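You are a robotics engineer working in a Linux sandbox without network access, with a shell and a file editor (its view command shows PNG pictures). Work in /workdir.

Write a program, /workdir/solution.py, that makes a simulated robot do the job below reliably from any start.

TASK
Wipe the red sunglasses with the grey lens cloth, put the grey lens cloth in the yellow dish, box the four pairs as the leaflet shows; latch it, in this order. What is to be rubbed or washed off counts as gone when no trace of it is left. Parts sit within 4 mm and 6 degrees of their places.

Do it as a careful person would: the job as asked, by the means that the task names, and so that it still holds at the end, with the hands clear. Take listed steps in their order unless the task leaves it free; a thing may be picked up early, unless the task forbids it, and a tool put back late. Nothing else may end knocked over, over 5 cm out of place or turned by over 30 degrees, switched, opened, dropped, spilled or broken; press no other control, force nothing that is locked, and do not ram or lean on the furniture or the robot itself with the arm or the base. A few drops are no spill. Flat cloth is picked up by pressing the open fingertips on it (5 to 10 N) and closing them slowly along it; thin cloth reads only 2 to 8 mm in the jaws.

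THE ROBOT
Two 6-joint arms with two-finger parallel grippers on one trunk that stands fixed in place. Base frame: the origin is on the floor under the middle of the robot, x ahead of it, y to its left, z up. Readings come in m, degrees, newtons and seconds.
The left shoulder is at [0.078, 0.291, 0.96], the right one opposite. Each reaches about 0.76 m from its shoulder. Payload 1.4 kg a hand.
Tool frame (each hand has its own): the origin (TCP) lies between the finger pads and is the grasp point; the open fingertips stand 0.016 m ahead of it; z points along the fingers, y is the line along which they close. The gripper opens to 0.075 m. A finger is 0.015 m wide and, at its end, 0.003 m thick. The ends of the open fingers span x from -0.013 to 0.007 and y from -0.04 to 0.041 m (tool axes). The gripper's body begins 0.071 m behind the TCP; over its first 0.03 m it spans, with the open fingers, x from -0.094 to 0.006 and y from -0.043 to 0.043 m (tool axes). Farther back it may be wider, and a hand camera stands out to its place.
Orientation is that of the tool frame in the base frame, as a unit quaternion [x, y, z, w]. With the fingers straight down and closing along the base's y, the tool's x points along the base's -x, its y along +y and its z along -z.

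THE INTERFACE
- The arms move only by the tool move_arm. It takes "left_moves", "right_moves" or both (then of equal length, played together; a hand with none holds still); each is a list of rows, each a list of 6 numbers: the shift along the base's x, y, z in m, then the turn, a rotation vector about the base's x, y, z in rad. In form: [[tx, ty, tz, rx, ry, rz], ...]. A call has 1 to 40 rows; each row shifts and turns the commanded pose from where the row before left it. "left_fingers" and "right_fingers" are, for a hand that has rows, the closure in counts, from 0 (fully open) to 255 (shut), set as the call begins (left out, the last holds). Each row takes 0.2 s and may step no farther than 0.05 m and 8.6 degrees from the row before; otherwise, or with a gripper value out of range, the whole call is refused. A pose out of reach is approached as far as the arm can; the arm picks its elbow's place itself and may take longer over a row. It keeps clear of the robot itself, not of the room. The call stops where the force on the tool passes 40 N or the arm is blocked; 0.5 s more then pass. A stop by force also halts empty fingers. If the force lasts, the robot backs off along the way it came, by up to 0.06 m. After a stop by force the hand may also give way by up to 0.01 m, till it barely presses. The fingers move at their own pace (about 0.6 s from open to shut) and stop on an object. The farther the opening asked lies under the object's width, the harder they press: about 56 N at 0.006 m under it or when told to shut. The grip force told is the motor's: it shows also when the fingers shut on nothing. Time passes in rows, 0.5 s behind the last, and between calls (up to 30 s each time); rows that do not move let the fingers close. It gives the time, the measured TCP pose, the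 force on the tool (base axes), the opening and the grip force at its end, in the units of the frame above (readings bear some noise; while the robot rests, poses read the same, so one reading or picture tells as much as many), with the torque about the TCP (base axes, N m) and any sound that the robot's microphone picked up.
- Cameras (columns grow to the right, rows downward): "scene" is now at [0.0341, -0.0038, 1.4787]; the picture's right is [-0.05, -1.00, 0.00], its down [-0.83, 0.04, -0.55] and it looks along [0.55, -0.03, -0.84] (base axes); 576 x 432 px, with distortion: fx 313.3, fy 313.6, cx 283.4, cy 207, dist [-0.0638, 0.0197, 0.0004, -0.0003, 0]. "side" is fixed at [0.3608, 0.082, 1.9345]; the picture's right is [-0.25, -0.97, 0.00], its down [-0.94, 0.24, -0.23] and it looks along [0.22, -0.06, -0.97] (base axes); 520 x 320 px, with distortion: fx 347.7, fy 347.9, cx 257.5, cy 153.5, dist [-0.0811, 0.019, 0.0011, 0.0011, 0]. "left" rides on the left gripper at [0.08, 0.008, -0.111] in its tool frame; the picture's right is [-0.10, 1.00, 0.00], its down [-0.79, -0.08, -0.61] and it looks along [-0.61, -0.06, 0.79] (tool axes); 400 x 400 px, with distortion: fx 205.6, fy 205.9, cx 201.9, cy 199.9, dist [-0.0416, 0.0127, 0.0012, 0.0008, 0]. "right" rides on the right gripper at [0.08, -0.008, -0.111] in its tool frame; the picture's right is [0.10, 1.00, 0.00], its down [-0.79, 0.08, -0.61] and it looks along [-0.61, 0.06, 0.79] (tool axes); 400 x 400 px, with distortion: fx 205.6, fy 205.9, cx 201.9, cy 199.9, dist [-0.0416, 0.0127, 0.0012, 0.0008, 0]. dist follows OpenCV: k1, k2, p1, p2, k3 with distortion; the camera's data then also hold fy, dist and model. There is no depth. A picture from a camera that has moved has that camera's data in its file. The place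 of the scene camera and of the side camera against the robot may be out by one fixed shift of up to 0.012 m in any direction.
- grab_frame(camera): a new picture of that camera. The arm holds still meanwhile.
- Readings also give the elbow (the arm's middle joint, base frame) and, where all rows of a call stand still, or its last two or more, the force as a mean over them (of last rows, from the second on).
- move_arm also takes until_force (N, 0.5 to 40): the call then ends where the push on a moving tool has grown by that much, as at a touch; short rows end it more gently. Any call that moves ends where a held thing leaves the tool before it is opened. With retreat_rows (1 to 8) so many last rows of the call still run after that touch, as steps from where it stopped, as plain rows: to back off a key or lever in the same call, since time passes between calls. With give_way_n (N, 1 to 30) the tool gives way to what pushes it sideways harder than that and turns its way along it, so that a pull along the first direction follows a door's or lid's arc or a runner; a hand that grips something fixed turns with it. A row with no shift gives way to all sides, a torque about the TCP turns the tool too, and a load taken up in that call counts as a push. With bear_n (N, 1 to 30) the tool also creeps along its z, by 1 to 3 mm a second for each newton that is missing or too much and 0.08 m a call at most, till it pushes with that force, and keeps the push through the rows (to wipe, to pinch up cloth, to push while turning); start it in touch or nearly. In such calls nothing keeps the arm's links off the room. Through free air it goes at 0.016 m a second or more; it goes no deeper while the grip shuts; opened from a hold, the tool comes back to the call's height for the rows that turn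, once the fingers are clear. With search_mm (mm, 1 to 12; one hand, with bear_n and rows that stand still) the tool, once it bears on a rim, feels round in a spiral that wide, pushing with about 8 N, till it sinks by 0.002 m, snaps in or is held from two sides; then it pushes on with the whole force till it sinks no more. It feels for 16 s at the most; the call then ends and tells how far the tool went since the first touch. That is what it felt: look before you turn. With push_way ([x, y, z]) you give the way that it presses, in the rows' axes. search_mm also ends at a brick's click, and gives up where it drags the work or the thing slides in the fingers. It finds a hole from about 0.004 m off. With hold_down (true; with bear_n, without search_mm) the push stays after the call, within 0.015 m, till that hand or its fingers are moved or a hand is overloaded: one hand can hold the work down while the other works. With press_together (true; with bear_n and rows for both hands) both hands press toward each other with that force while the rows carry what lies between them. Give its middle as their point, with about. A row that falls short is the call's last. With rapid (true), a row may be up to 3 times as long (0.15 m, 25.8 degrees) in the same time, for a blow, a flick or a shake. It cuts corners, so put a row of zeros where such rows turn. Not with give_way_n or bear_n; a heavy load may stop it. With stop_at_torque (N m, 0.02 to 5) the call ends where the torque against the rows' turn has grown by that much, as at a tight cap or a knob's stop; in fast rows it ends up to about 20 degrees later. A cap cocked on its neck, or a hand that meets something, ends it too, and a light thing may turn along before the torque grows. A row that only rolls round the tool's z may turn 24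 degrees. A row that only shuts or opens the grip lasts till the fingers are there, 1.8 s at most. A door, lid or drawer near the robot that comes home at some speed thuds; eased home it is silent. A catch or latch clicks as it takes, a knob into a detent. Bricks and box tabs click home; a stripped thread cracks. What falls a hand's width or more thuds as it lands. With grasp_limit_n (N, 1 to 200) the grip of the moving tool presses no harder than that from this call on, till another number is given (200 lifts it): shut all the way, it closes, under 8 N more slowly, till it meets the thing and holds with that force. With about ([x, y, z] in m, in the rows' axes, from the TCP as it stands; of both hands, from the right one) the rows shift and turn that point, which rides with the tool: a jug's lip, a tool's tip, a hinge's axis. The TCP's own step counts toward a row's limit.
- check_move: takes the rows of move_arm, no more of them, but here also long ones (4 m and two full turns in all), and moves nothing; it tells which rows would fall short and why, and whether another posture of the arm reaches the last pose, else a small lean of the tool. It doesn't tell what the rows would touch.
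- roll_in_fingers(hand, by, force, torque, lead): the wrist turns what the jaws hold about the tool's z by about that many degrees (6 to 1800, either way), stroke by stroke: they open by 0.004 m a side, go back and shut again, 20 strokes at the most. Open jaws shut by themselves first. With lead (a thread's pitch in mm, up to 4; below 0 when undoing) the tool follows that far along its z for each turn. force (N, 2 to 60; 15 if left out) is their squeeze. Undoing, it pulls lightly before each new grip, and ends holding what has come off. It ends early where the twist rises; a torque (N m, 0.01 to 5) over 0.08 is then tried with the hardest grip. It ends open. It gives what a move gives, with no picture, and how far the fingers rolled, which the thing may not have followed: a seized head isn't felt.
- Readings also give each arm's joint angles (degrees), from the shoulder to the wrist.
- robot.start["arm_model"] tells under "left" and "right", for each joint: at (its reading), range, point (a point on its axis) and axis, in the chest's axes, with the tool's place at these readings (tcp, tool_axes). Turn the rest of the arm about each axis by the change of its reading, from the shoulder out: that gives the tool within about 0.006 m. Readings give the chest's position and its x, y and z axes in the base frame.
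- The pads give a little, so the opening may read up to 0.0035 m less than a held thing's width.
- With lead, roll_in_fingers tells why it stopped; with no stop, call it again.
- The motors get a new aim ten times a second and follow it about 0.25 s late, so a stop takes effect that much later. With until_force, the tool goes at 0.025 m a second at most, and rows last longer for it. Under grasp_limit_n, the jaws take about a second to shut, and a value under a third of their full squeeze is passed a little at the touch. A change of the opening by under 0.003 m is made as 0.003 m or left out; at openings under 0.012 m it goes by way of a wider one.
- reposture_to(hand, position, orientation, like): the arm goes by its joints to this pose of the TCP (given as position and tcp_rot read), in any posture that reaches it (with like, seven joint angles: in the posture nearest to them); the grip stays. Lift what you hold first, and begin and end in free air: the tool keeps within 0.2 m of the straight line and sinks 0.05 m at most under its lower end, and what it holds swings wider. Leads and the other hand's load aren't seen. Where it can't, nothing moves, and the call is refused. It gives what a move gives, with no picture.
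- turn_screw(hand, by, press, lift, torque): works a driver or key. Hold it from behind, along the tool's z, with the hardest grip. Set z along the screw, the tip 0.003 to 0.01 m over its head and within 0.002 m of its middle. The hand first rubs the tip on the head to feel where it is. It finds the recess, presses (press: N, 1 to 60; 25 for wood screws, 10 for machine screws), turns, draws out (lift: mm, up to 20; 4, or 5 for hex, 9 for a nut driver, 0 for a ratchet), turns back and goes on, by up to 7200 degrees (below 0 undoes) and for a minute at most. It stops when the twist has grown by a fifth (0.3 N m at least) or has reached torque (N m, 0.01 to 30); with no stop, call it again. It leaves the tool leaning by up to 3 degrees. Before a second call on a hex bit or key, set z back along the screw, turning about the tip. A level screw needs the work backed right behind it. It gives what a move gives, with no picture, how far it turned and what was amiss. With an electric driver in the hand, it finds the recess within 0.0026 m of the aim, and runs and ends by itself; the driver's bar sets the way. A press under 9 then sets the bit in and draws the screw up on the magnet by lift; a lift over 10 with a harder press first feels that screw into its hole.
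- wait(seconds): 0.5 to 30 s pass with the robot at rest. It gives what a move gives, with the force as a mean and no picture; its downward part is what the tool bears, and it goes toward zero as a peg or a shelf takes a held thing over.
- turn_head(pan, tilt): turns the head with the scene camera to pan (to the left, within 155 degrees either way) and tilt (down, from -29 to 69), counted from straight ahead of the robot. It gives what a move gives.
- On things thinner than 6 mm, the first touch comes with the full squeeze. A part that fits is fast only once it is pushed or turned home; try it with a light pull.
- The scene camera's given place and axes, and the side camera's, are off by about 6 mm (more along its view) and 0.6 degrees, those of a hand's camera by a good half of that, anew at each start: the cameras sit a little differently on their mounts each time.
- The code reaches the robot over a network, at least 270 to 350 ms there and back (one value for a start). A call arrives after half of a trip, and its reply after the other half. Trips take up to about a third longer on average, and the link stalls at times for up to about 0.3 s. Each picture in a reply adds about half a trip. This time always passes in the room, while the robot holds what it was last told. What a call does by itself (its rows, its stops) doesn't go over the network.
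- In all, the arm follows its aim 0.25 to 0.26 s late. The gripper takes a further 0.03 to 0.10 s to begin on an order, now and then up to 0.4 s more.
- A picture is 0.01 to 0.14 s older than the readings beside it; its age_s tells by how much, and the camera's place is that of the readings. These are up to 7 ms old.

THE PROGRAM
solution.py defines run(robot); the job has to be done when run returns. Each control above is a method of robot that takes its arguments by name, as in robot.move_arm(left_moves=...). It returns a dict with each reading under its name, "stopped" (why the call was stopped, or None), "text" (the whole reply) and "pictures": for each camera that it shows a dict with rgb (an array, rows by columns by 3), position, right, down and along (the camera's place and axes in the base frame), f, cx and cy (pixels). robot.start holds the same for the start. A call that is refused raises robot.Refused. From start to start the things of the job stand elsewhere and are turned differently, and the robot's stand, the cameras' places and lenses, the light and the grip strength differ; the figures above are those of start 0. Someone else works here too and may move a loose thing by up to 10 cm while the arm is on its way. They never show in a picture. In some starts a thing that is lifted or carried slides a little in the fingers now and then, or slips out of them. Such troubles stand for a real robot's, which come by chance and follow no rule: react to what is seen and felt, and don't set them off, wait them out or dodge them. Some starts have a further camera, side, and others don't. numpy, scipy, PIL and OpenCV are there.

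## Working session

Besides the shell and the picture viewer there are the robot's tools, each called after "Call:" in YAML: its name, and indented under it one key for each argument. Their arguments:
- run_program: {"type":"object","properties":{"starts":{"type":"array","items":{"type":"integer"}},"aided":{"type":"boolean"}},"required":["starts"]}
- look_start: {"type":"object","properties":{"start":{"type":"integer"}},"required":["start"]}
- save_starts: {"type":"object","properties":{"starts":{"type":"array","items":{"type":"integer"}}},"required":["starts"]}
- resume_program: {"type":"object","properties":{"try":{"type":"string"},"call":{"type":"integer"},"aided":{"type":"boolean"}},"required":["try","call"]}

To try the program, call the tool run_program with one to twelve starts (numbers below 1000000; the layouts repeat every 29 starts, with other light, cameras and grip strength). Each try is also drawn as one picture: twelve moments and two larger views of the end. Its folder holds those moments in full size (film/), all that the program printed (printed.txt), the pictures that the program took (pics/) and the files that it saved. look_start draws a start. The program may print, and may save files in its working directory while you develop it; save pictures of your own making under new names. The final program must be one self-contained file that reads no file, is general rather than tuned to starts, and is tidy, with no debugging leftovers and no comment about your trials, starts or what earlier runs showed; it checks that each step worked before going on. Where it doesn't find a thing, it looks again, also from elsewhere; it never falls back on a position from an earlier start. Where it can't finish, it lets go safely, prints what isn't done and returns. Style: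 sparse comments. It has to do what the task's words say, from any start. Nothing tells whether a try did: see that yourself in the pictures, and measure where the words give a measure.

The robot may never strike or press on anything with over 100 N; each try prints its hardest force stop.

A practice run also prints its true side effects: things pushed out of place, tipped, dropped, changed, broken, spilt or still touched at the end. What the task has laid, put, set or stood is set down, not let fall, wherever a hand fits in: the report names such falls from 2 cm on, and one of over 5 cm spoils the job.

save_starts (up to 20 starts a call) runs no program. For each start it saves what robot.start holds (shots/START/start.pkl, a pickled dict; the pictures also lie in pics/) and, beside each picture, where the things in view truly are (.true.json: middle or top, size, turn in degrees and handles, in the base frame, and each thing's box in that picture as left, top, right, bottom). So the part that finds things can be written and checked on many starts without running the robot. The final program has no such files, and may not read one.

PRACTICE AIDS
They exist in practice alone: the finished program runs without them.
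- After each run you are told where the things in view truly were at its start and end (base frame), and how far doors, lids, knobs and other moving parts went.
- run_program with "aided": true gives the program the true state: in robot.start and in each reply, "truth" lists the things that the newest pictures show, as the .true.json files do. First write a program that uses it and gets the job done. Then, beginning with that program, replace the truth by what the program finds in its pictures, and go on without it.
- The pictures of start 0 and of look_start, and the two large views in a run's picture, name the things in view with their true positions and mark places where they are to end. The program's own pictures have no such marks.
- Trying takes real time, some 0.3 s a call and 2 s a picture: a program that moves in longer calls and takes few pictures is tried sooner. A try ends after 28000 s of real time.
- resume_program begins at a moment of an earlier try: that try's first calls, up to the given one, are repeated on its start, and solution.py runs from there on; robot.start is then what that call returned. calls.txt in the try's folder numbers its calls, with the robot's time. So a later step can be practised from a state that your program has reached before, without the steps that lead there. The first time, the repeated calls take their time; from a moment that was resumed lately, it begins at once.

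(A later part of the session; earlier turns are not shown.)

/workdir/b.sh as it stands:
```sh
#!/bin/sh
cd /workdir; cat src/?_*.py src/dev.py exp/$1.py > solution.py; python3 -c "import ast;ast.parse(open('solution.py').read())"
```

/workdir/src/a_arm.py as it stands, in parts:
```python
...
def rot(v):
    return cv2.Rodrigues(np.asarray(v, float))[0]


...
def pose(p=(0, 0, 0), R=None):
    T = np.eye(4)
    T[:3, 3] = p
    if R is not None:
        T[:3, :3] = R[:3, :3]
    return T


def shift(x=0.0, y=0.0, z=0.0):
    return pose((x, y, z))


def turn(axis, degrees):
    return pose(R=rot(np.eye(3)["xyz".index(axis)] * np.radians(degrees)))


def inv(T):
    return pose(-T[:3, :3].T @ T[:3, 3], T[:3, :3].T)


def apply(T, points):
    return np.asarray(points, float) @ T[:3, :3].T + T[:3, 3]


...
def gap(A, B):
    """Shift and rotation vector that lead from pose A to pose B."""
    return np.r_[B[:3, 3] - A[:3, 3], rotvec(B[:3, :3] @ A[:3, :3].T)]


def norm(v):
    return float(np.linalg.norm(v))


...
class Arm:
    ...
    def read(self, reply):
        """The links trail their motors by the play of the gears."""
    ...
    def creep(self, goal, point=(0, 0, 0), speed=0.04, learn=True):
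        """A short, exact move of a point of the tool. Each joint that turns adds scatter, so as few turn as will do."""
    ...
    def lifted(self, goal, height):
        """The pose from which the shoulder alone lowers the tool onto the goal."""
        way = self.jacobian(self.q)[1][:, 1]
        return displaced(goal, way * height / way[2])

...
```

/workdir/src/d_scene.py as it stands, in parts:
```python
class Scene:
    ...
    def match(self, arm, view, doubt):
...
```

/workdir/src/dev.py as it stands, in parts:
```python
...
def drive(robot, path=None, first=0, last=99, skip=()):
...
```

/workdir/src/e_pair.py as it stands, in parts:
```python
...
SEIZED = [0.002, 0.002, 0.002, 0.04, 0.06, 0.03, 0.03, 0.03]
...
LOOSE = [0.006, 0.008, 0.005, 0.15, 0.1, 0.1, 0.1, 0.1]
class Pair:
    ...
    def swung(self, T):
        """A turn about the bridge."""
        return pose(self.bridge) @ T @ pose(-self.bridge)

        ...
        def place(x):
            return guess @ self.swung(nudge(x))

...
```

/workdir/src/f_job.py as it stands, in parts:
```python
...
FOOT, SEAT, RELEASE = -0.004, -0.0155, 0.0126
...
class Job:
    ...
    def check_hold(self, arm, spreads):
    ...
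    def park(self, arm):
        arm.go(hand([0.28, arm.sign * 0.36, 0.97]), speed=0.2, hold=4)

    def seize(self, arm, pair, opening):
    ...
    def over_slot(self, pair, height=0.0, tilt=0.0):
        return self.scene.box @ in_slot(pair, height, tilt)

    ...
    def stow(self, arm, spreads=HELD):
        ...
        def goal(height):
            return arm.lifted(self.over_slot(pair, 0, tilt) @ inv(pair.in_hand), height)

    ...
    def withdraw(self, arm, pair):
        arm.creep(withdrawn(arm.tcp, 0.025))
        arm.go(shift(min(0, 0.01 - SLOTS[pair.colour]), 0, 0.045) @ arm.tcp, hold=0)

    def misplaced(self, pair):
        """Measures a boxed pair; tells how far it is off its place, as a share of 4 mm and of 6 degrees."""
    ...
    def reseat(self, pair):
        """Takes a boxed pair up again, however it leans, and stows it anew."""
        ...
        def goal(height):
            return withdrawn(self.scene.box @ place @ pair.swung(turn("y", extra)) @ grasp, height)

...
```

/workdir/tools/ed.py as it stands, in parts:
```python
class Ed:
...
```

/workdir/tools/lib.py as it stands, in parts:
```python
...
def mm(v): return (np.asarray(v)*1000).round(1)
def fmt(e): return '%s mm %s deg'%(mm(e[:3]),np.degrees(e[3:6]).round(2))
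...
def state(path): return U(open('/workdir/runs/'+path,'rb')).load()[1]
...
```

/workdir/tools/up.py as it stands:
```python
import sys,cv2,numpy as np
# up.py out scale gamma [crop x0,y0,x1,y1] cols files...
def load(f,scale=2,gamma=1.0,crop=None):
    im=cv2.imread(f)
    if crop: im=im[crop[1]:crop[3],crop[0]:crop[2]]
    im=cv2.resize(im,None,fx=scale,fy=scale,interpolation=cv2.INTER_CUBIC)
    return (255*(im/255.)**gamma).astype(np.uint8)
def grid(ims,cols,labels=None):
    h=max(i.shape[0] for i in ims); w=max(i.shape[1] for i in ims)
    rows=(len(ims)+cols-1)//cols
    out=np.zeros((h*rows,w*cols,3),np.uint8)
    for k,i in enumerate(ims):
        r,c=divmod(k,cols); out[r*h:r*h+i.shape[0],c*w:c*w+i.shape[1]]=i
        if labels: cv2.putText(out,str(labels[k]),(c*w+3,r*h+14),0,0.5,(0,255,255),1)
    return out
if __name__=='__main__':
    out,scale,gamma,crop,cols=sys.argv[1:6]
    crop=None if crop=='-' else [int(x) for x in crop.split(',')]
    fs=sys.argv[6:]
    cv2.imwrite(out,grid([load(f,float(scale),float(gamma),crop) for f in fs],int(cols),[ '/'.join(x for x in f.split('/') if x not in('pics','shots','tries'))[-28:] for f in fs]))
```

View /tmp/a.png

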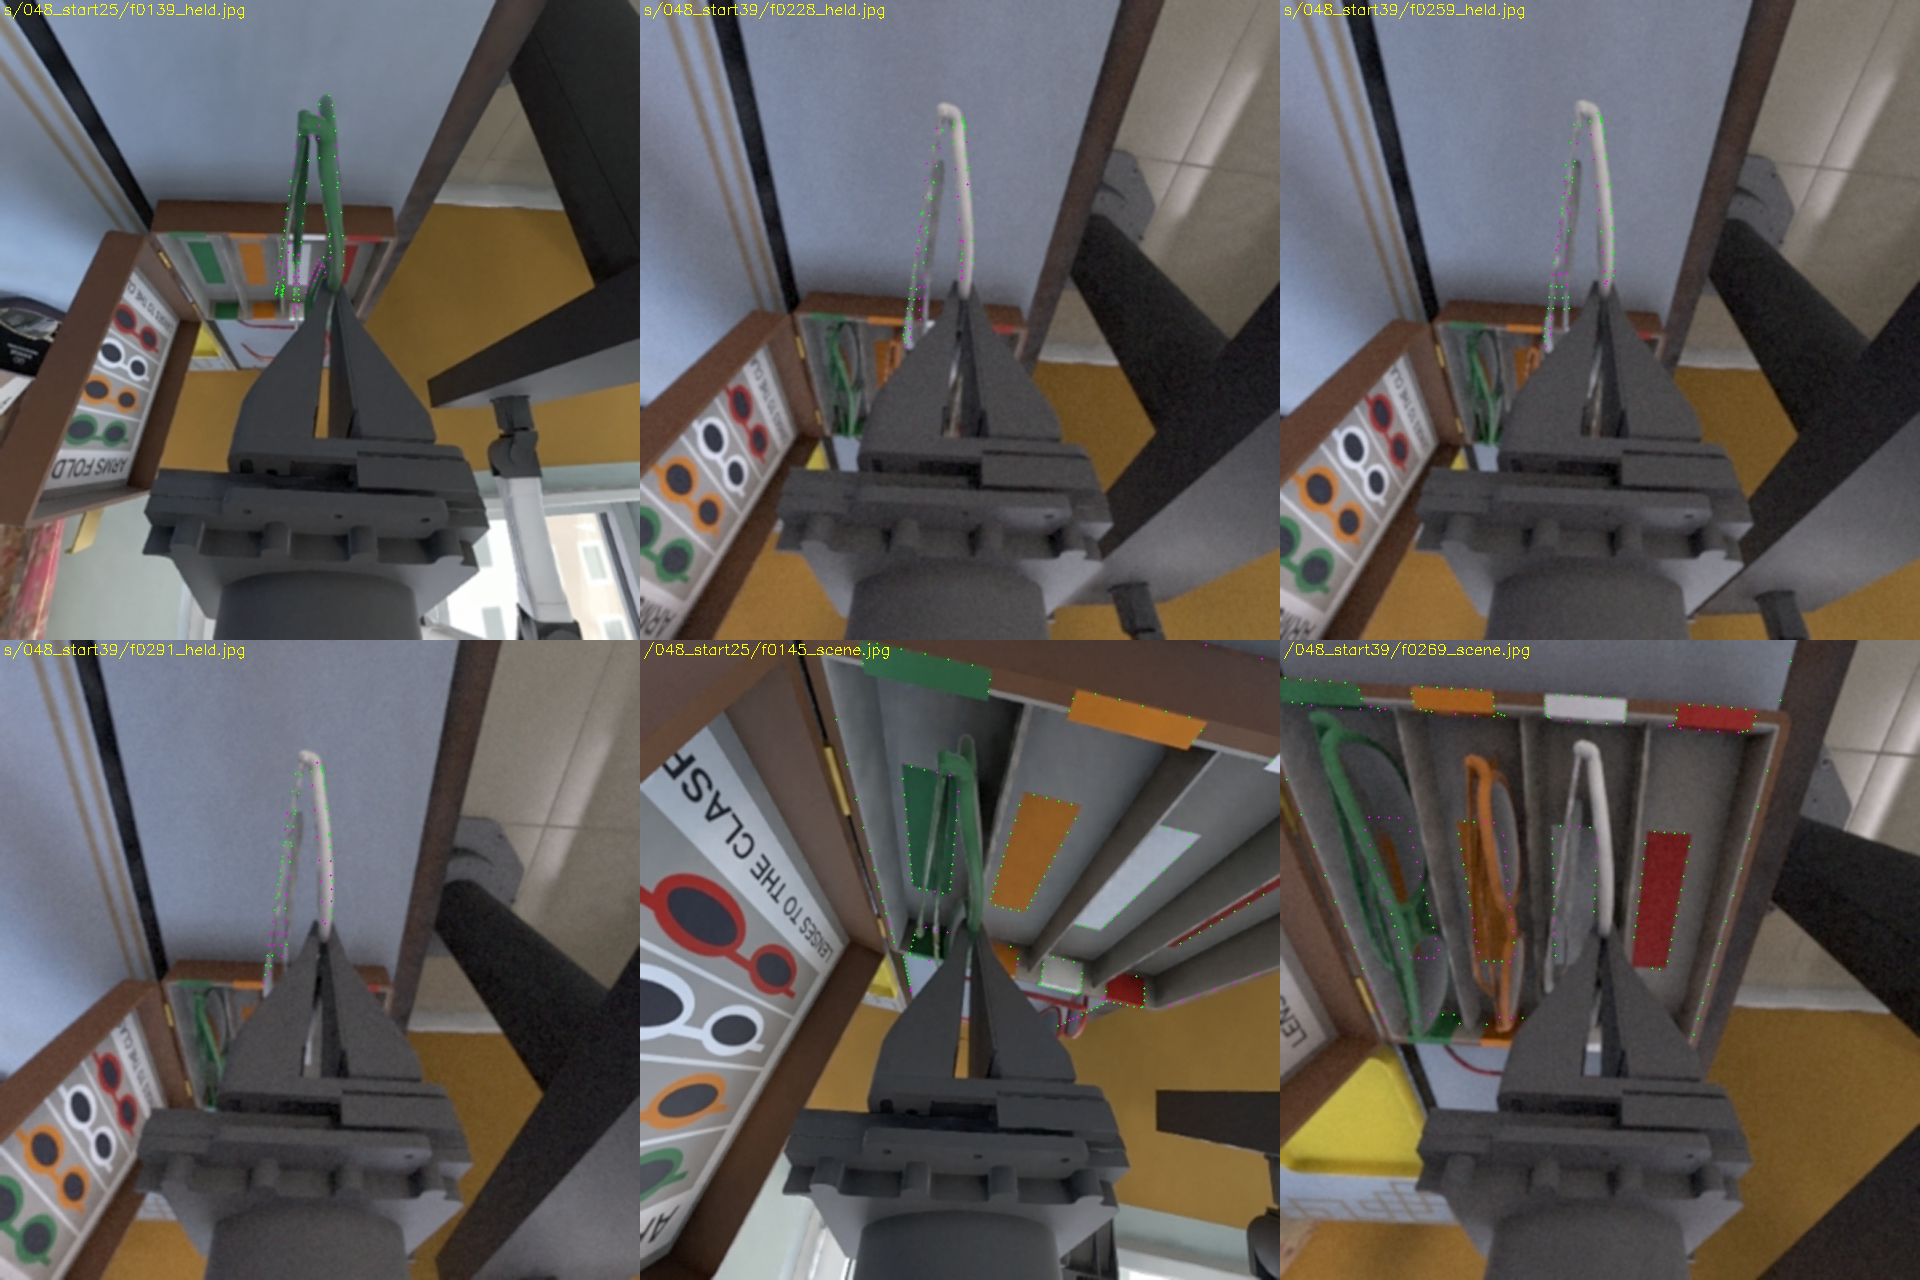

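```bash
cd /workdir && ls -la runs/*/log.pkl | awk '{print $NF}' | sed 's/runs.//; s/.log.pkl//' | tr '\n' ' '; cat > tools/inhand.py <<'E'
from lib import *
for c in ('green','orange','white','red'):
    A=[];B=[]
    for f in sorted(glob.glob('/workdir/runs/04[568]_*/state_folded_%s.pkl'%c)):
        for L,g in ((A,f),(B,f.replace('folded_'+c,'step%d'%(4+('green','orange','white','red').index(c))))):
            try: J=state(g.split('runs/')[1])
            except Exception as e: continue
            p=J.pairs[c]; s=1 if c in('orange','red') else -1
            T=p.in_hand; b=apply(T,p.bridge); y=inv(T)[:3,1]*np.sign(inv(T)[0,1])
            L.append(np.r_[b*1000,np.degrees(y[1]),np.degrees(y[2]),np.degrees(p.folds)])
    for L in (A,B):
        L=np.array(L); print(c,len(L),'bridge xyz, yaw, tilt, folds: med',np.median(L,0).round(1),'sd',L.std(0).round(1))
    print('   y',np.array(B)[:,1].round(1)); print('   yaw',np.array(B)[:,3].round(1)); print('   tilt',np.array(B)[:,4].round(1))
E
cd tools && python3 inhand.py
```

```text
006_start13 007_start13 008_start13 009_start13 010_start13 011_start13 012_start11 012_start13 013_start13 014_start13 015_start13 016_start0 016_start1 016_start2 017_start13 018_start13 019_start13 020_start13 021_start13 022_start13 023_start13 024_start13 025_start13 026_start13 027_start13 028_start13 029_start13 030_start13 031_start13 032_start13 033_start13 034_start13 035_start13 036_start0 036_start10 036_start12 037_start10 038_start12 038_start17 038_start19 040_start10 040_start12 040_start3 040_start4 040_start5 040_start6 041_start0 042_start0 042_start10 042_start3 042_start5 043_start0 044_start11 044_start8 045_start0 045_start11 045_start12 045_start3 green 17 bridge xyz, yaw, tilt, folds: med [-2.   1.2  9.4 -0.1 -4.9 83.5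 88.4] sd [1.4 0.3 1.  0.5 0.5 0.1 0.1]
green 17 bridge xyz, yaw, tilt, folds: med [-1.7  1.2  8.7 -0.2 -5.  83.5 88.4] sd [1.6 0.2 1.1 0.5 0.7 0.1 0.1]
   y [1.1 1.3 1.  1.  1.  1.2 1.1 1.2 0.9 0.6 1.8 1.2 1.2 1.3 0.7 1.2 1.2]
   yaw [-0.1 -0.2  1.  -1.  -0.3  0.3 -0.7 -0.1 -0.7  0.2 -1.1 -0.7 -0.1 -0.5  0.4 -0.3  0.1]
   tilt [-5.3 -4.9 -4.5 -3.7 -5.  -4.8 -5.  -5.4 -4.9 -5.1 -4.6 -5.2 -3.9 -5.6 -6.7 -6.3 -5.1]
orange 17 bridge xyz, yaw, tilt, folds: med [-2.8 -0.8  7.4 -0.1 -4.4 83.3 88.4] sd [1.1 0.6 1.  0.5 1.3 0.1 0.1]
orange 16 bridge xyz, yaw, tilt, folds: med [-2.4 -0.8  7.4 -0.4 -4.9 83.3 88.4] sd [1.2 0.5 1.  0.5 1.6 0.1 0.1]
   y [-0.8 -2.2 -2.  -0.8 -1.1 -1.2 -0.5 -1.2 -0.6 -0.6 -0.9 -0.7 -0.9 -0.5 -1.  -0.6]
   yaw [-0.8  0.2  1.3  0.1 -0.6 -0.7 -0.7 -0.7 -0.4 -0.1 -0.5  0.  -0.5 -0.4 -0.9 -0.2]
   tilt [-4.1 -1.3 -2.1 -5.2 -4.5 -4.1 -5.2 -2.7 -5.2 -4.7 -5.2 -7.7 -4.4 -7.7 -5.1 -5.2]
white 16 bridge xyz, yaw, tilt, folds: med [-3.5  0.9  7.8  0.8 -3.7 83.4 88.4] sd [2.  0.5 1.4 0.6 1.1 0.1 0.1]
white 14 bridge xyz, yaw, tilt, folds: med [-3.   0.7  7.5  0.6 -3.8 83.4 88.4] sd [2.  0.5 1.5 0.7 1.2 0.1 0.1]
   y [ 1.1  0.7  0.2  0.7  0.9  0.4  0.8  0.4 -0.4  0.4  1.2  1.8  0.7 -0.2]
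   yaw [ 0.5  1.6  0.5  1.   0.1  0.9  0.6  0.6 -1.1 -0.2  0.8 -0.6  0.7  1. ]
   tilt [-4.  -4.3 -4.  -3.4 -3.8 -3.3 -3.5 -3.9 -2.5 -4.6 -3.8 -1.7 -3.7 -7.5]
red 14 bridge xyz, yaw, tilt, folds: med [-1.9 -0.6  7.9 -0.4 -4.2 83.3 88.3] sd [1.  0.2 0.8 0.4 0.9 0.1 0.1]
red 14 bridge xyz, yaw, tilt, folds: med [-1.6 -0.3  8.3 -0.2 -4.3 83.3 88.3] sd [1.3 0.3 1.  0.4 1.1 0.1 0.1]
   y [-0.1  0.  -0.5 -0.9 -0.6 -0.2 -0.3  0.1 -0.6 -0.2 -0.4  0.  -0.6  0.2]
   yaw [-0.4 -0.2  0.1 -0.5 -0.7 -0.2 -0.5 -0.2  0.5 -0.2  0.3 -0.7  0.1 -0.6]
   tilt [-4.2 -4.7 -2.4 -2.1 -4.  -4.7 -3.9 -4.2 -4.1 -4.7 -4.4 -5.1 -6.6 -5.8]
```

```bash
cd /workdir && cat > tools/heldstat.py <<'E'
import re,glob,sys,numpy as np
rows={}
for f in sorted(sum((glob.glob('/workdir/runs/%s_*/out.txt'%p) for p in sys.argv[1:]),[])):
    for l in open(f):
        m=re.match(r'(\d+) held (\d+)/(\S+)( TRIES 2)? (\w+) rel box \[(.*?)\] \[(.*?)\] folds \[(.*?)\] \| TRUE\(0\) \[(.*?)\] yaw (\S+) tilt (\S+)',l)
        if not m: continue
        v=lambda s:np.array(s.split(),float); p,r,fo,t=v(m[6]),v(m[7]),v(m[8]),v(m[9])
        if fo.max()<45: continue
        a=np.radians(r[0]); e=p+[0,-23*np.sin(a),23]-t
        if m[4]: print(f.split('/')[-2],m[1],m[5],m[2],m[3],'err',e.round(1))
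        else: rows.setdefault(m[5],[]).append(np.r_[e,int(m[2]),float(m[3])])
for c,L in rows.items(): L=np.array(L); print(c,len(L),np.median(L,0).round(2),L.std(0).round(2),L[:,4].min())
E
python3 tools/heldstat.py 044 045 046 048
```

```text
044_start0 42 green 49 0.59 err [0.5 0.  2.9]
044_start7 68 green 58 0.55 err [ 1.7 -0.1  0.5]
044_start9 176 white 56 0.61 err [ 1.4 -3.2 -6.3]
045_start20 196 white 53 0.57 err [-3.7  7.4 -7. ]
048_start25 139 green 63 0.60 err [ 1.4 -3.1  3.2]
048_start25 225 orange 54 0.75 err [ 2.4 -1.   1.6]
048_start25 391 red 65 0.69 err [ 1.6  0.4 -0.9]
048_start26 137 green 57 0.58 err [ 0.4 -1.7  1.9]
048_start39 259 white 57 0.65 err [-3.4 -0.6 -1.5]
048_start39 356 white 60 0.77 err [-3.4 -0.5  1.5]
orange 25 [ 0.4   0.2   0.7  54.    0.69] [0.84 0.82 0.57 4.21 0.04] 0.62
green 21 [ 0.1   0.88  0.3  56.    0.62] [0.68 0.57 1.28 6.02 0.07] 0.49
white 40 [-0.8   0.27 -0.45 49.    0.6 ] [1.27 1.15 1.67 5.18 0.06] 0.45
red 17 [ 0.5  -0.1  -1.4  65.    0.68] [0.38 0.69 0.62 4.68 0.04] 0.59
```

```bash
cd /workdir && cat > tools/heldstat.py <<'E'
import re,glob,sys,numpy as np
np.set_printoptions(suppress=True,linewidth=200)
rows={}; v=lambda s:np.array(s.split(),float)
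for f in sorted(sum((glob.glob('/workdir/runs/%s_*/out.txt'%p) for p in sys.argv[1:]),[])):
    L=open(f).read().split('\n'); first=False
    for i,l in enumerate(L):
        if 'state folded' in l: first=True
        m=re.match(r'(\d+) held (\d+)/(\S+)( TRIES 2)? (\w+) rel box \[(.*?)\] \[(.*?)\] folds \[(.*?)\] \| TRUE\(0\) \[(.*?)\] yaw (\S+) tilt (\S+)',l)
        if not m: continue
        p,r,fo,t=v(m[6]),v(m[7]),v(m[8]),v(m[9]); c=re.search(r'change \[(.*?)\] mm \[(.*?)\]',L[i+1])
        if not c: continue
        kind='open' if fo.max()<45 else 'first' if first else 'again'; first=False
        R=np.radians(r); e=p+np.cross(R,[0,0,23])+[0,0,23]-t
        s=1 if m[5] in('red','orange') else -1
        ch=-(v(c[1])+np.cross(np.radians(v(c[2])),np.array([0,0,23])-[-8,6*s,40]))
        if not m[4] or kind=='first': rows.setdefault((kind,m[5]),[]).append(np.r_[e,e-ch])
for c,L in sorted(rows.items()):
    L=np.array(L); rms=lambda a:np.sqrt((a**2).mean(0)).round(1)
    print(c,len(L),'fit mean',L[:,:3].mean(0).round(1),'rms',rms(L[:,:3]),' prior mean',L[:,3:].mean(0).round(1),'rms',rms(L[:,3:]),' half',rms((L[:,:3]+L[:,3:])/2))
E
python3 tools/heldstat.py 045 046 048
```

```text
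('again', 'green') 2 fit mean [0.3 0.6 2.1] rms [0.3 0.9 2.2]  prior mean [1.3 2.1 2.9] rms [1.3 2.1 2.9]  half [0.8 1.4 2.5]
('again', 'orange') 3 fit mean [ 0.8 -0.1  0.6] rms [0.9 0.7 0.7]  prior mean [ 1.2 -1.4  1.6] rms [1.4 1.6 1.7]  half [1.1 1.1 1.2]
('again', 'white') 20 fit mean [-1.4 -0.   0.7] rms [1.7 0.8 1.4]  prior mean [0.9 1.  0.5] rms [1.  1.4 1.3]  half [0.8 1.  1.4]
('first', 'green') 17 fit mean [0.1 0.4 0.2] rms [0.7 1.3 1.5]  prior mean [ 0.   1.3 -0.4] rms [0.7 1.5 1.5]  half [0.7 1.1 1.4]
('first', 'orange') 17 fit mean [ 0.2 -0.2  0.6] rms [0.8 0.8 0.9]  prior mean [ 0.2 -0.5  0.3] rms [0.9 0.8 0.5]  half [0.8 0.8 0.6]
('first', 'red') 14 fit mean [ 0.6 -0.2 -1.1] rms [0.7 0.6 1.3]  prior mean [ 0.4 -0.2 -0.7] rms [0.6 0.5 0.8]  half [0.6 0.5 1. ]
('first', 'white') 17 fit mean [ 0.3  0.9 -1.1] rms [0.7 1.6 1.9]  prior mean [ 0.2  1.2 -1.3] rms [0.6 1.8 2. ]  half [0.7 1.7 1.9]
('open', 'green') 17 fit mean [-0.1  0.5 -0.6] rms [0.7 1.2 1. ]  prior mean [ 0.1  0.3 -0.3] rms [1.5 1.8 0.7]  half [1.  1.5 0.8]
('open', 'orange') 17 fit mean [0.9 1.1 0.4] rms [1.2 1.5 0.6]  prior mean [1.2 1.2 0.1] rms [1.9 1.5 0.4]  half [1.4 1.5 0.5]
('open', 'red') 35 fit mean [ 0.5  0.5 -0.6] rms [0.7 1.  1. ]  prior mean [ 0.4  0.3 -0.6] rms [1.2 0.8 0.9]  half [0.9 0.9 0.9]
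('open', 'white') 16 fit mean [ 0.3  0.3 -0.9] rms [0.7 1.3 1.3]  prior mean [ 1.1  0.3 -0.8] rms [1.7 1.7 1. ]  half [1.  1.4 1.1]
```

```bash
cd /workdir && cat > /tmp/e.py <<'E'
import sys; sys.path.insert(0,'/workdir/tools')
from ed import Ed
R=Ed('e_pair.py')
R('''SEIZED = [0.002, 0.002, 0.002, 0.04, 0.06, 0.03, 0.03, 0.03]
HELD = [0.0005, 0.002, 0.002, 0.05, 0.006, 0.01, 0.03, 0.03]
''','''SEIZED = [0.0004, 0.0015, 0.0012, 0.04, 0.025, 0.008, 0.03, 0.03]
HELD = [0.0003, 0.0015, 0.0012, 0.04, 0.006, 0.006, 0.02, 0.02]
SLID = [0.0005, 0.008, 0.005, 0.15, 0.025, 0.01, 0.03, 0.03]
''')
R('''        self.bridge = np.array([self.shape''','''        self.drift = np.zeros(2)
        self.bridge = np.array([self.shape''')
R('''    def locate(self, view, guesses, spreads, box=None, folds=None):''','''    def gripped(self, tool):
        """The pair's pose in jaws that shut at this pose in its frame: they centre the bridge and square the rims."""
        normal = turn("y", 4.3)[:3, 0]
        tool = self.swung(pose(R=rot(np.cross(tool[:3, 1], normal) * np.sign(tool[0, 1])))) @ tool
        return inv(pose(normal * (0.0008 + normal @ (self.bridge - tool[:3, 3]))) @ tool)

    def locate(self, view, guesses, spreads, box=None, folds=None, loose=LOOSE, least=0.43):''')
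R('(np.maximum(spreads, LOOSE), 1.2)','(np.maximum(spreads, loose), 1.35)')
R('return best if best.share > 0.43 and','return best if best.share > least and')
R=Ed('f_job.py')
R('pair.in_hand, spreads, self.scene.box)','pair.in_hand, spreads, self.scene.box, loose=SLID, least=0.35)')
R('pair.in_hand = inv(arm.tcp) @ pair.home','pair.in_hand = pair.gripped(inv(pair.home) @ arm.tcp)')
R('''            return arm.lifted(self.over_slot(pair, 0, tilt) @ inv(pair.in_hand), height)''','''            return arm.lifted(shift(*-pair.drift) @ self.over_slot(pair, 0, tilt) @ inv(pair.in_hand), height)''')
R('''        for _ in range(3):
            arm.creep(goal(0.007), foot)''','''        for high in (0.003, 0.005, 0.007):
            arm.creep(goal(0.007), foot)''')
R('and error()[2] < 0.003:','and error()[2] < high:')
R('''"""Measures a boxed pair; tells how far it is off its place, as a share of 4 mm and of 6 degrees."""''','''"""Measures the shift and the turn by which a boxed pair is off its place."""''')
R('''        return max(norm(error[:3]) / 0.004, norm(error[3:]) / np.radians(6))
''','''        return error
''')
R('''                self.seize(arm, pair, RELEASE)
                break
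        self.withdraw(arm, pair)
        if arm.held:
            pair.in_hand, pair.boxed_by = inv(grasp), None
            self.stow(arm, SEIZED)
''','''                if self.seize(arm, pair, RELEASE):
                    pair.in_hand, pair.boxed_by = pair.gripped(inv(self.scene.box @ place) @ arm.tcp), None
                break
        self.withdraw(arm, pair)
        if arm.held:
            self.stow(arm)
''')
R('''    def stow(self, arm, spreads=HELD):''','''    def stow(self, arm):''')
R('''        self.check_hold(arm, spreads)
        tilt''','''        self.check_hold(arm, HELD)
        tilt''')
R('''        for allowed in (0.72, 0.75, 0.8, 0.85, 0.9):
            if self.misplaced(pair) < allowed:
                self.park(pair.boxed_by)
                return
            self.reseat(pair)
''','''        for k, share in enumerate((0.72, 0.75, 0.8, 0.85, 0.9)):
            error = self.misplaced(pair)
            if norm(error[:3]) < share * 0.004 and norm(error[3:]) < share * np.radians(6):
                self.park(pair.boxed_by)
                return
            if k:
                pair.drift = np.clip(pair.drift + error[:2] / 2, -0.003, 0.003)
            self.reseat(pair)
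''')
E
python3 /tmp/e.py; cat exp/box.py; cat > exp/again.py <<'E'
def run(robot):
    orig = Job.box_pair
    def box_pair(self, pair):
        orig(self, pair)
        if not getattr(pair, 'forced', 0):
            pair.forced = 1
            self.misplaced(pair); self.reseat(pair); orig(self, pair)
    Job.box_pair = box_pair
    drive(robot, last=7, skip=(1, 2))
E
./b.sh again; cd tools; python3 - <<'E'
from lib import *
J=state('048_start15/state_step7.pkl')
for c,p in J.pairs.items():
    print(c, fmt(gap(p.in_hand, p.gripped(inv(p.in_hand)))), mm(apply(p.gripped(inv(p.in_hand)),p.bridge)), mm(apply(p.in_hand,p.bridge)))
E
```

```text
def run(robot): drive(robot, skip=(1, 2))
green [0.2 0.4 0.2] mm [-0.89 -0.    1.1 ] deg [-1.7  0.8  9.1] [-1.7  1.3  9.1]
orange [-0.1  0.   0. ] mm [0.31 0.   0.37] deg [-2.3 -0.8  6.2] [-2.3 -0.9  6.2]
white [ 0.1 -2.5 -0.5] mm [ 2.63 -0.    0.63] deg [-4.8  0.8  6. ] [-4.8  1.8  6. ]
red [-0.1 -1.2  0.2] mm [1.01 0.   0.27] deg [-2.5 -0.8  8.4] [-2.5  0.   8.4]
```

Call:
run_program:
  starts: [39,44,25,14,26,48]
  aided: true

```text
start 39: the program ran to its end; ended at 933 s after 466 calls; force stops 0; side effects: none; picture: runs/049_start39/film.png
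truly, at the start (base frame, m): red sunglasses middle [0.376, 0.095, 0.776], turned -90.0 degrees; dish top [0.636, 0.119, 0.754], turned -90.0 degrees; green sunglasses middle [0.376, -0.295, 0.776], turned -90.0 degrees; orange sunglasses middle [0.373, 0.265, 0.775], turned -90.0 degrees; white sunglasses middle [0.376, -0.47, 0.776], turned -90.0 degrees; green sunglasses right temple middle [0.465, -0.22, 0.776], turned to 0.0 degrees (shut 88.0, open 0.0); sunglasses box middle [0.437, -0.1, 0.769], turned -90.0 degrees; red sunglasses right temple middle [0.465, 0.17, 0.775], turned to 0.0 degrees (shut 88.0, open 0.0); orange sunglasses left temple middle [0.46, 0.201, 0.776], turned to 0.0 degrees (shut 84.0, open 0.0); brass clasp middle [0.58, -0.1, 0.991], turned to 90.0 degrees (shut 0.0, open 90.0); padded display board middle [0.437, -0.1, 0.751], turned -90.0 degrees; sunglasses box lid middle [0.573, -0.1, 0.877], turned to 100.0 degrees (shut 0.0, open 100.0); red sunglasses left temple middle [0.465, 0.02, 0.775], turned to 0.0 degrees (shut 84.0, open 0.0); green sunglasses left temple middle [0.465, -0.37, 0.776], turned to 0.0 degrees (shut 84.0, open 0.0); white sunglasses right temple middle [0.465, -0.395, 0.775], turned to 0.0 degrees (shut 88.0, open 0.0); orange sunglasses right temple middle [0.46, 0.329, 0.776], turned to 0.0 degrees (shut 88.0, open 0.0)
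truly, at the end (base frame, m): red sunglasses middle [0.359, -0.102, 0.782], turned -91.0 degrees; dish top [0.636, 0.119, 0.754], turned -90.0 degrees; green sunglasses middle [0.495, -0.099, 0.782], turned -90.0 degrees; orange sunglasses middle [0.452, -0.1, 0.781], turned -90.0 degrees; white sunglasses middle [0.405, -0.098, 0.782], turned -89.0 degrees; red sunglasses right temple middle [0.367, -0.107, 0.781], turned to 88.5 degrees (shut 88.0, open 0.0); red sunglasses left temple middle [0.374, -0.097, 0.781], turned to 83.5 degrees (shut 84.0, open 0.0); white sunglasses right temple middle [0.413, -0.104, 0.781], turned to 88.3 degrees (shut 88.0, open 0.0); orange sunglasses right temple middle [0.457, -0.117, 0.782], turned to 88.5 degrees (shut 88.0, open 0.0); white sunglasses left temple middle [0.42, -0.093, 0.781], turned to 83.5 degrees (shut 84.0, open 0.0); sunglasses box middle [0.435, -0.1, 0.769], turned -90.0 degrees; padded display board middle [0.437, -0.1, 0.751], turned -90.0 degrees; orange sunglasses left temple middle [0.465, -0.084, 0.782], turned to 83.3 degrees (shut 84.0, open 0.0); green sunglasses right temple middle [0.502, -0.105, 0.782], turned to 88.5 degrees (shut 88.0, open 0.0); green sunglasses left temple middle [0.509, -0.094, 0.782], turned to 83.5 degrees (shut 84.0, open 0.0); brass clasp middle [0.578, -0.1, 0.991], turned to 90.0 degrees (shut 0.0, open 90.0)
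truly, parts that move: green sunglasses right temple turns from 88 (shut) to 0 (open) degrees: 0 at the start, 0 to 88.5 on the way, 88.5 at the end; red sunglasses right temple turns from 88 (shut) to 0 (open) degrees: 0 at the start, 0 to 88.5 on the way, 88.5 at the end; orange sunglasses left temple turns from 84 (shut) to 0 (open) degrees: 0 at the start, 0 to 83.5 on the way, 83.3 at the end; brass clasp turns from 0 (shut) to 90 (open) degrees: 90 at the start, 90 to 90 on the way, 90 at the end; sunglasses box lid turns from 0 (shut) to 100 (open) degrees: 100 at the start, 100 to 100 on the way, 100 at the end; red sunglasses left temple turns from 84 (shut) to 0 (open) degrees: 0 at the start, 0 to 83.5 on the way, 83.5 at the end; green sunglasses left temple turns from 84 (shut) to 0 (open) degrees: 0 at the start, 0 to 83.5 on the way, 83.5 at the end; white sunglasses right temple turns from 88 (shut) to 0 (open) degrees: 0 at the start, 0 to 88.5 on the way, 88.3 at the end

start 44: the program ran to its end; ended at 916 s after 468 calls; force stops 0; side effects: none; picture: runs/049_start44/film.png
truly, at the start (base frame, m): red sunglasses middle [0.376, 0.095, 0.776], turned -90.0 degrees; dish top [0.636, 0.119, 0.754], turned -90.0 degrees; green sunglasses middle [0.376, -0.295, 0.776], turned -90.0 degrees; orange sunglasses middle [0.373, 0.265, 0.775], turned -90.0 degrees; white sunglasses middle [0.376, -0.47, 0.776], turned -90.0 degrees; sunglasses box middle [0.437, -0.1, 0.769], turned -90.0 degrees; green sunglasses right temple middle [0.465, -0.22, 0.776], turned to 0.0 degrees (shut 88.0, open 0.0); padded display board middle [0.437, -0.1, 0.751], turned -90.0 degrees; brass clasp middle [0.58, -0.1, 0.991], turned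 to 90.0 degrees (shut 0.0, open 90.0); sunglasses box lid middle [0.573, -0.1, 0.877], turned to 100.0 degrees (shut 0.0, open 100.0); red sunglasses left temple middle [0.465, 0.02, 0.775], turned to 0.0 degrees (shut 84.0, open 0.0); red sunglasses right temple middle [0.465, 0.17, 0.775], turned to 0.0 degrees (shut 88.0, open 0.0); orange sunglasses left temple middle [0.46, 0.201, 0.776], turned to 0.0 degrees (shut 84.0, open 0.0); green sunglasses left temple middle [0.465, -0.37, 0.776], turned to 0.0 degrees (shut 84.0, open 0.0); white sunglasses right temple middle [0.465, -0.395, 0.775], turned to 0.0 degrees (shut 88.0, open 0.0); orange sunglasses right temple middle [0.46, 0.329, 0.776], turned to 0.0 degrees (shut 88.0, open 0.0)
truly, at the end (base frame, m): red sunglasses middle [0.363, -0.102, 0.782], turned -90.0 degrees; dish top [0.636, 0.119, 0.754], turned -90.0 degrees; green sunglasses middle [0.498, -0.101, 0.782], turned -89.0 degrees; orange sunglasses middle [0.454, -0.101, 0.781], turned -90.0 degrees; white sunglasses middle [0.408, -0.099, 0.782], turned -91.0 degrees; red sunglasses right temple middle [0.37, -0.107, 0.781], turned to 88.5 degrees (shut 88.0, open 0.0); red sunglasses left temple middle [0.377, -0.097, 0.781], turned to 83.5 degrees (shut 84.0, open 0.0); white sunglasses right temple middle [0.416, -0.104, 0.781], turned to 88.5 degrees (shut 88.0, open 0.0); orange sunglasses right temple middle [0.459, -0.118, 0.782], turned to 88.5 degrees (shut 88.0, open 0.0); white sunglasses left temple middle [0.423, -0.094, 0.781], turned to 83.5 degrees (shut 84.0, open 0.0); sunglasses box middle [0.437, -0.1, 0.769], turned -90.0 degrees; padded display board middle [0.437, -0.1, 0.751], turned -90.0 degrees; orange sunglasses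 left temple middle [0.466, -0.085, 0.782], turned to 83.3 degrees (shut 84.0, open 0.0); green sunglasses right temple middle [0.507, -0.106, 0.782], turned to 87.9 degrees (shut 88.0, open 0.0); brass clasp middle [0.58, -0.1, 0.991], turned to 90.0 degrees (shut 0.0, open 90.0); green sunglasses left temple middle [0.513, -0.095, 0.782], turned to 83.3 degrees (shut 84.0, open 0.0)
truly, parts that move: green sunglasses right temple turns from 88 (shut) to 0 (open) degrees: 0 at the start, 0 to 88.5 on the way, 87.9 at the end; brass clasp turns from 0 (shut) to 90 (open) degrees: 90 at the start, 90 to 90 on the way, 90 at the end; sunglasses box lid turns from 0 (shut) to 100 (open) degrees: 100 at the start, 100 to 100 on the way, 100 at the end; red sunglasses left temple turns from 84 (shut) to 0 (open) degrees: 0 at the start, 0 to 83.5 on the way, 83.5 at the end; red sunglasses right temple turns from 88 (shut) to 0 (open) degrees: 0 at the start, 0 to 88.5 on the way, 88.5 at the end; orange sunglasses left temple turns from 84 (shut) to 0 (open) degrees: 0 at the start, 0 to 83.5 on the way, 83.3 at the end; green sunglasses left temple turns from 84 (shut) to 0 (open) degrees: 0 at the start, 0 to 83.5 on the way, 83.3 at the end; white sunglasses right temple turns from 88 (shut) to 0 (open) degrees: 0 at the start, 0 to 88.5 on the way, 88.5 at the end

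start 25: the program ran to its end; ended at 809 s after 430 calls; force stops 0; side effects: none; picture: runs/049_start25/film.png
truly, at the start (base frame, m): red sunglasses middle [0.426, 0.195, 0.776], turned -90.0 degrees; dish top [0.686, 0.219, 0.754], turned -90.0 degrees; green sunglasses middle [0.426, -0.195, 0.776], turned -90.0 degrees; orange sunglasses middle [0.423, 0.365, 0.775], turned -90.0 degrees; white sunglasses middle [0.426, -0.37, 0.776], turned -90.0 degrees; red sunglasses right temple middle [0.515, 0.27, 0.775], turned to 0.0 degrees (shut 88.0, open 0.0); orange sunglasses left temple middle [0.51, 0.301, 0.776], turned to 0.0 degrees (shut 84.0, open 0.0); sunglasses box middle [0.487, 0.0, 0.769], turned -90.0 degrees; padded display board middle [0.487, 0.0, 0.751], turned -90.0 degrees; red sunglasses left temple middle [0.515, 0.12, 0.775], turned to 0.0 degrees (shut 84.0, open 0.0); green sunglasses right temple middle [0.515, -0.12, 0.776], turned to 0.0 degrees (shut 88.0, open 0.0); orange sunglasses right temple middle [0.51, 0.429, 0.776], turned to 0.0 degrees (shut 88.0, open 0.0); brass clasp middle [0.63, 0.0, 0.991], turned to 90.0 degrees (shut 0.0, open 90.0); sunglasses box lid middle [0.623, 0.0, 0.877], turned to 100.0 degrees (shut 0.0, open 100.0); green sunglasses left temple middle [0.515, -0.27, 0.776], turned to 0.0 degrees (shut 84.0, open 0.0); white sunglasses right temple middle [0.515, -0.295, 0.775], turned to 0.0 degrees (shut 88.0, open 0.0)
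truly, at the end (base frame, m): red sunglasses middle [0.408, -0.001, 0.782], turned -90.0 degrees; dish top [0.686, 0.219, 0.754], turned -90.0 degrees; green sunglasses middle [0.544, 0.002, 0.782], turned -90.0 degrees; orange sunglasses middle [0.499, -0.002, 0.781], turned -91.0 degrees; white sunglasses middle [0.456, 0.0, 0.782], turned -90.0 degrees; red sunglasses right temple middle [0.416, -0.007, 0.781], turned to 88.4 degrees (shut 88.0, open 0.0); red sunglasses left temple middle [0.423, 0.004, 0.781], turned to 83.5 degrees (shut 84.0, open 0.0); white sunglasses right temple middle [0.464, -0.006, 0.781], turned to 88.5 degrees (shut 88.0, open 0.0); white sunglasses left temple middle [0.471, 0.005, 0.781], turned to 83.4 degrees (shut 84.0, open 0.0)
truly, parts that move: red sunglasses right temple turns from 88 (shut) to 0 (open) degrees: 0 at the start, 0 to 88.5 on the way, 88.4 at the end; orange sunglasses left temple turns from 84 (shut) to 0 (open) degrees: 0 at the start, 0 to 83.5 on the way, 83.2 at the end; red sunglasses left temple turns from 84 (shut) to 0 (open) degrees: 0 at the start, 0 to 83.5 on the way, 83.5 at the end; green sunglasses right temple turns from 88 (shut) to 0 (open) degrees: 0 at the start, 0 to 88.5 on the way, 88.5 at the end; orange sunglasses right temple turns from 88 (shut) to 0 (open) degrees: 0 at the start, 0 to 88.5 on the way, 88.5 at the end; brass clasp turns from 0 (shut) to 90 (open) degrees: 90 at the start, 90 to 90 on the way, 90 at the end; sunglasses box lid turns from 0 (shut) to 100 (open) degrees: 100 at the start, 100 to 100 on the way, 100 at the end; green sunglasses left temple turns from 84 (shut) to 0 (open) degrees: 0 at the start, 0 to 83.5 on the way, 83.5 at the end

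start 14: the program ran to its end; ended at 777 s after 390 calls; force stops 0; side effects: none; picture: runs/049_start14/film.png
truly, at the start (base frame, m): red sunglasses middle [0.426, 0.145, 0.776], turned -90.0 degrees; dish top [0.686, 0.169, 0.754], turned -90.0 degrees; green sunglasses middle [0.426, -0.245, 0.776], turned -90.0 degrees; orange sunglasses middle [0.423, 0.315, 0.775], turned -90.0 degrees; white sunglasses middle [0.426, -0.42, 0.776], turned -90.0 degrees; red sunglasses left temple middle [0.515, 0.07, 0.775], turned to 0.0 degrees (shut 84.0, open 0.0); red sunglasses right temple middle [0.515, 0.22, 0.775], turned to 0.0 degrees (shut 88.0, open 0.0); white sunglasses left temple middle [0.515, -0.495, 0.775], turned to 0.0 degrees (shut 84.0, open 0.0); sunglasses box middle [0.487, -0.05, 0.769], turned -90.0 degrees; white sunglasses right temple middle [0.515, -0.345, 0.775], turned to 0.0 degrees (shut 88.0, open 0.0); padded display board middle [0.487, -0.05, 0.751], turned -90.0 degrees; green sunglasses left temple middle [0.515, -0.32, 0.776], turned to 0.0 degrees (shut 84.0, open 0.0); brass clasp middle [0.63, -0.05, 0.991], turned to 90.0 degrees (shut 0.0, open 90.0); sunglasses box lid middle [0.623, -0.05, 0.877], turned to 100.0 degrees (shut 0.0, open 100.0); orange sunglasses right temple middle [0.51, 0.379, 0.776], turned to 0.0 degrees (shut 88.0, open 0.0); green sunglasses right temple middle [0.515, -0.17, 0.776], turned to 0.0 degrees (shut 88.0, open 0.0)
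truly, at the end (base frame, m): red sunglasses middle [0.41, -0.051, 0.782], turned -88.0 degrees; dish top [0.686, 0.169, 0.754], turned -90.0 degrees; green sunglasses middle [0.543, -0.05, 0.782], turned -90.0 degrees; orange sunglasses middle [0.499, -0.052, 0.781], turned -90.0 degrees; white sunglasses middle [0.454, -0.049, 0.782], turned -90.0 degrees; red sunglasses right temple middle [0.418, -0.057, 0.781], turned to 88.5 degrees (shut 88.0, open 0.0); red sunglasses left temple middle [0.425, -0.046, 0.781], turned to 83.5 degrees (shut 84.0, open 0.0); white sunglasses right temple middle [0.462, -0.054, 0.781], turned to 88.5 degrees (shut 88.0, open 0.0); white sunglasses left temple middle [0.469, -0.044, 0.781], turned to 83.4 degrees (shut 84.0, open 0.0); orange sunglasses right temple middle [0.505, -0.068, 0.782], turned to 88.5 degrees (shut 88.0, open 0.0); sunglasses box middle [0.485, -0.05, 0.769], turned -90.0 degrees; padded display board middle [0.487, -0.05, 0.751], turned -90.0 degrees; orange sunglasses left temple middle [0.512, -0.036, 0.782], turned to 83.3 degrees (shut 84.0, open 0.0); green sunglasses right temple middle [0.551, -0.055, 0.782], turned to 88.5 degrees (shut 88.0, open 0.0)
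truly, parts that move: red sunglasses left temple turns from 84 (shut) to 0 (open) degrees: 0 at the start, 0 to 83.5 on the way, 83.5 at the end; red sunglasses right temple turns from 88 (shut) to 0 (open) degrees: 0 at the start, 0 to 88.5 on the way, 88.5 at the end; white sunglasses left temple turns from 84 (shut) to 0 (open) degrees: 0 at the start, 0 to 83.5 on the way, 83.4 at the end; white sunglasses right temple turns from 88 (shut) to 0 (open) degrees: 0 at the start, 0 to 88.5 on the way, 88.5 at the end; green sunglasses left temple turns from 84 (shut) to 0 (open) degrees: 0 at the start, 0 to 83.5 on the way, 83.5 at the end; brass clasp turns from 0 (shut) to 90 (open) degrees: 90 at the start, 90 to 90 on the way, 90 at the end; sunglasses box lid turns from 0 (shut) to 100 (open) degrees: 100 at the start, 100 to 100 on the way, 100 at the end; orange sunglasses right temple turns from 88 (shut) to 0 (open) degrees: 0 at the start, 0 to 88.5 on the way, 88.5 at the end

start 26: the program ran to its end; ended at 695 s after 356 calls; force stops 0; side effects: none; picture: runs/049_start26/film.png
truly, at the start (base frame, m): red sunglasses middle [0.426, 0.195, 0.776], turned -90.0 degrees; dish top [0.686, 0.219, 0.754], turned -90.0 degrees; green sunglasses middle [0.426, -0.195, 0.776], turned -90.0 degrees; orange sunglasses middle [0.423, 0.365, 0.775], turned -90.0 degrees; white sunglasses middle [0.426, -0.37, 0.776], turned -90.0 degrees; white sunglasses left temple middle [0.515, -0.445, 0.775], turned to 0.0 degrees (shut 84.0, open 0.0); red sunglasses left temple middle [0.515, 0.12, 0.775], turned to 0.0 degrees (shut 84.0, open 0.0); white sunglasses right temple middle [0.515, -0.295, 0.775], turned to 0.0 degrees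 (shut 88.0, open 0.0); green sunglasses left temple middle [0.515, -0.27, 0.776], turned to 0.0 degrees (shut 84.0, open 0.0); sunglasses box middle [0.487, 0.0, 0.769], turned -90.0 degrees; padded display board middle [0.487, 0.0, 0.751], turned -90.0 degrees; brass clasp middle [0.63, 0.0, 0.991], turned to 90.0 degrees (shut 0.0, open 90.0); sunglasses box lid middle [0.623, 0.0, 0.877], turned to 100.0 degrees (shut 0.0, open 100.0); orange sunglasses right temple middle [0.51, 0.429, 0.776], turned to 0.0 degrees (shut 88.0, open 0.0); green sunglasses right temple middle [0.515, -0.12, 0.776], turned to 0.0 degrees (shut 88.0, open 0.0)
truly, at the end (base frame, m): red sunglasses middle [0.411, -0.001, 0.782], turned -90.0 degrees; dish top [0.686, 0.219, 0.754], turned -90.0 degrees; green sunglasses middle [0.548, 0.0, 0.782], turned -91.0 degrees; orange sunglasses middle [0.501, -0.002, 0.781], turned -90.0 degrees; white sunglasses middle [0.457, 0.0, 0.782], turned -89.0 degrees; red sunglasses right temple middle [0.419, -0.006, 0.781], turned to 88.5 degrees (shut 88.0, open 0.0); red sunglasses left temple middle [0.426, 0.004, 0.781], turned to 83.5 degrees (shut 84.0, open 0.0); white sunglasses right temple middle [0.465, -0.006, 0.781], turned to 88.5 degrees (shut 88.0, open 0.0); orange sunglasses right temple middle [0.506, -0.018, 0.782], turned to 88.5 degrees (shut 88.0, open 0.0); white sunglasses left temple middle [0.472, 0.005, 0.781], turned to 83.5 degrees (shut 84.0, open 0.0)
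truly, parts that move: white sunglasses left temple turns from 84 (shut) to 0 (open) degrees: 0 at the start, 0 to 83.5 on the way, 83.5 at the end; red sunglasses left temple turns from 84 (shut) to 0 (open) degrees: 0 at the start, 0 to 83.5 on the way, 83.5 at the end; white sunglasses right temple turns from 88 (shut) to 0 (open) degrees: 0 at the start, 0 to 88.5 on the way, 88.5 at the end; green sunglasses left temple turns from 84 (shut) to 0 (open) degrees: 0 at the start, 0 to 83.5 on the way, 83.5 at the end; brass clasp turns from 0 (shut) to 90 (open) degrees: 90 at the start, 90 to 90 on the way, 90 at the end; sunglasses box lid turns from 0 (shut) to 100 (open) degrees: 100 at the start, 100 to 100 on the way, 100 at the end; orange sunglasses right temple turns from 88 (shut) to 0 (open) degrees: 0 at the start, 0 to 88.5 on the way, 88.5 at the end; green sunglasses right temple turns from 88 (shut) to 0 (open) degrees: 0 at the start, 0 to 88.5 on the way, 88.5 at the end

start 48: the program ran to its end; ended at 789 s after 398 calls; force stops 0; side effects: none; picture: runs/049_start48/film.png
truly, at the start (base frame, m): red sunglasses middle [0.376, 0.245, 0.776], turned -90.0 degrees; dish top [0.636, 0.269, 0.754], turned -90.0 degrees; green sunglasses middle [0.376, -0.145, 0.776], turned -90.0 degrees; orange sunglasses middle [0.373, 0.415, 0.775], turned -90.0 degrees; white sunglasses middle [0.376, -0.32, 0.776], turned -90.0 degrees; red sunglasses right temple middle [0.465, 0.32, 0.775], turned to 0.0 degrees (shut 88.0, open 0.0); red sunglasses left temple middle [0.465, 0.17, 0.775], turned to 0.0 degrees (shut 84.0, open 0.0); orange sunglasses left temple middle [0.46, 0.351, 0.776], turned to 0.0 degrees (shut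 84.0, open 0.0); green sunglasses right temple middle [0.465, -0.07, 0.776], turned to 0.0 degrees (shut 88.0, open 0.0); sunglasses box middle [0.437, 0.05, 0.769], turned -90.0 degrees; padded display board middle [0.437, 0.05, 0.751], turned -90.0 degrees; brass clasp middle [0.58, 0.05, 0.991], turned to 90.0 degrees (shut 0.0, open 90.0); orange sunglasses right temple middle [0.46, 0.479, 0.776], turned to 0.0 degrees (shut 88.0, open 0.0); sunglasses box lid middle [0.573, 0.05, 0.877], turned to 100.0 degrees (shut 0.0, open 100.0); green sunglasses left temple middle [0.465, -0.22, 0.776], turned to 0.0 degrees (shut 84.0, open 0.0); white sunglasses right temple middle [0.465, -0.245, 0.775], turned to 0.0 degrees (shut 88.0, open 0.0)
truly, at the end (base frame, m): red sunglasses middle [0.361, 0.048, 0.782], turned -89.0 degrees; dish top [0.636, 0.269, 0.754], turned -90.0 degrees; green sunglasses middle [0.498, 0.051, 0.782], turned -91.0 degrees; orange sunglasses middle [0.45, 0.049, 0.781], turned -90.0 degrees; white sunglasses middle [0.407, 0.051, 0.782], turned -90.0 degrees; red sunglasses left temple middle [0.376, 0.053, 0.781], turned to 83.5 degrees (shut 84.0, open 0.0); red sunglasses right temple middle [0.369, 0.043, 0.781], turned to 88.5 degrees (shut 88.0, open 0.0); white sunglasses left temple middle [0.422, 0.056, 0.781], turned to 83.5 degrees (shut 84.0, open 0.0); white sunglasses right temple middle [0.415, 0.046, 0.781], turned to 88.5 degrees (shut 88.0, open 0.0); orange sunglasses left temple middle [0.463, 0.065, 0.782], turned to 83.3 degrees (shut 84.0, open 0.0); sunglasses box middle [0.437, 0.05, 0.769], turned -90.0 degrees; padded display board middle [0.437, 0.05, 0.751], turned -90.0 degrees; orange sunglasses right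 temple middle [0.456, 0.032, 0.782], turned to 88.5 degrees (shut 88.0, open 0.0); green sunglasses left temple middle [0.513, 0.056, 0.782], turned to 83.0 degrees (shut 84.0, open 0.0); yellow dish middle [0.636, 0.269, 0.759], turned -90.0 degrees; green sunglasses right temple middle [0.506, 0.045, 0.782], turned to 87.9 degrees (shut 88.0, open 0.0)
truly, parts that move: red sunglasses right temple turns from 88 (shut) to 0 (open) degrees: 0 at the start, 0 to 88.5 on the way, 88.5 at the end; red sunglasses left temple turns from 84 (shut) to 0 (open) degrees: 0 at the start, 0 to 83.5 on the way, 83.5 at the end; orange sunglasses left temple turns from 84 (shut) to 0 (open) degrees: 0 at the start, 0 to 83.5 on the way, 83.3 at the end; green sunglasses right temple turns from 88 (shut) to 0 (open) degrees: 0 at the start, 0 to 88.5 on the way, 87.9 at the end; brass clasp turns from 0 (shut) to 90 (open) degrees: 90 at the start, 90 to 90 on the way, 90 at the end; orange sunglasses right temple turns from 88 (shut) to 0 (open) degrees: 0 at the start, 0 to 88.5 on the way, 88.5 at the end; sunglasses box lid turns from 0 (shut) to 100 (open) degrees: 100 at the start, 100 to 100 on the way, 100 at the end; green sunglasses left temple turns from 84 (shut) to 0 (open) degrees: 0 at the start, 0 to 83.5 on the way, 83 at the end
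```

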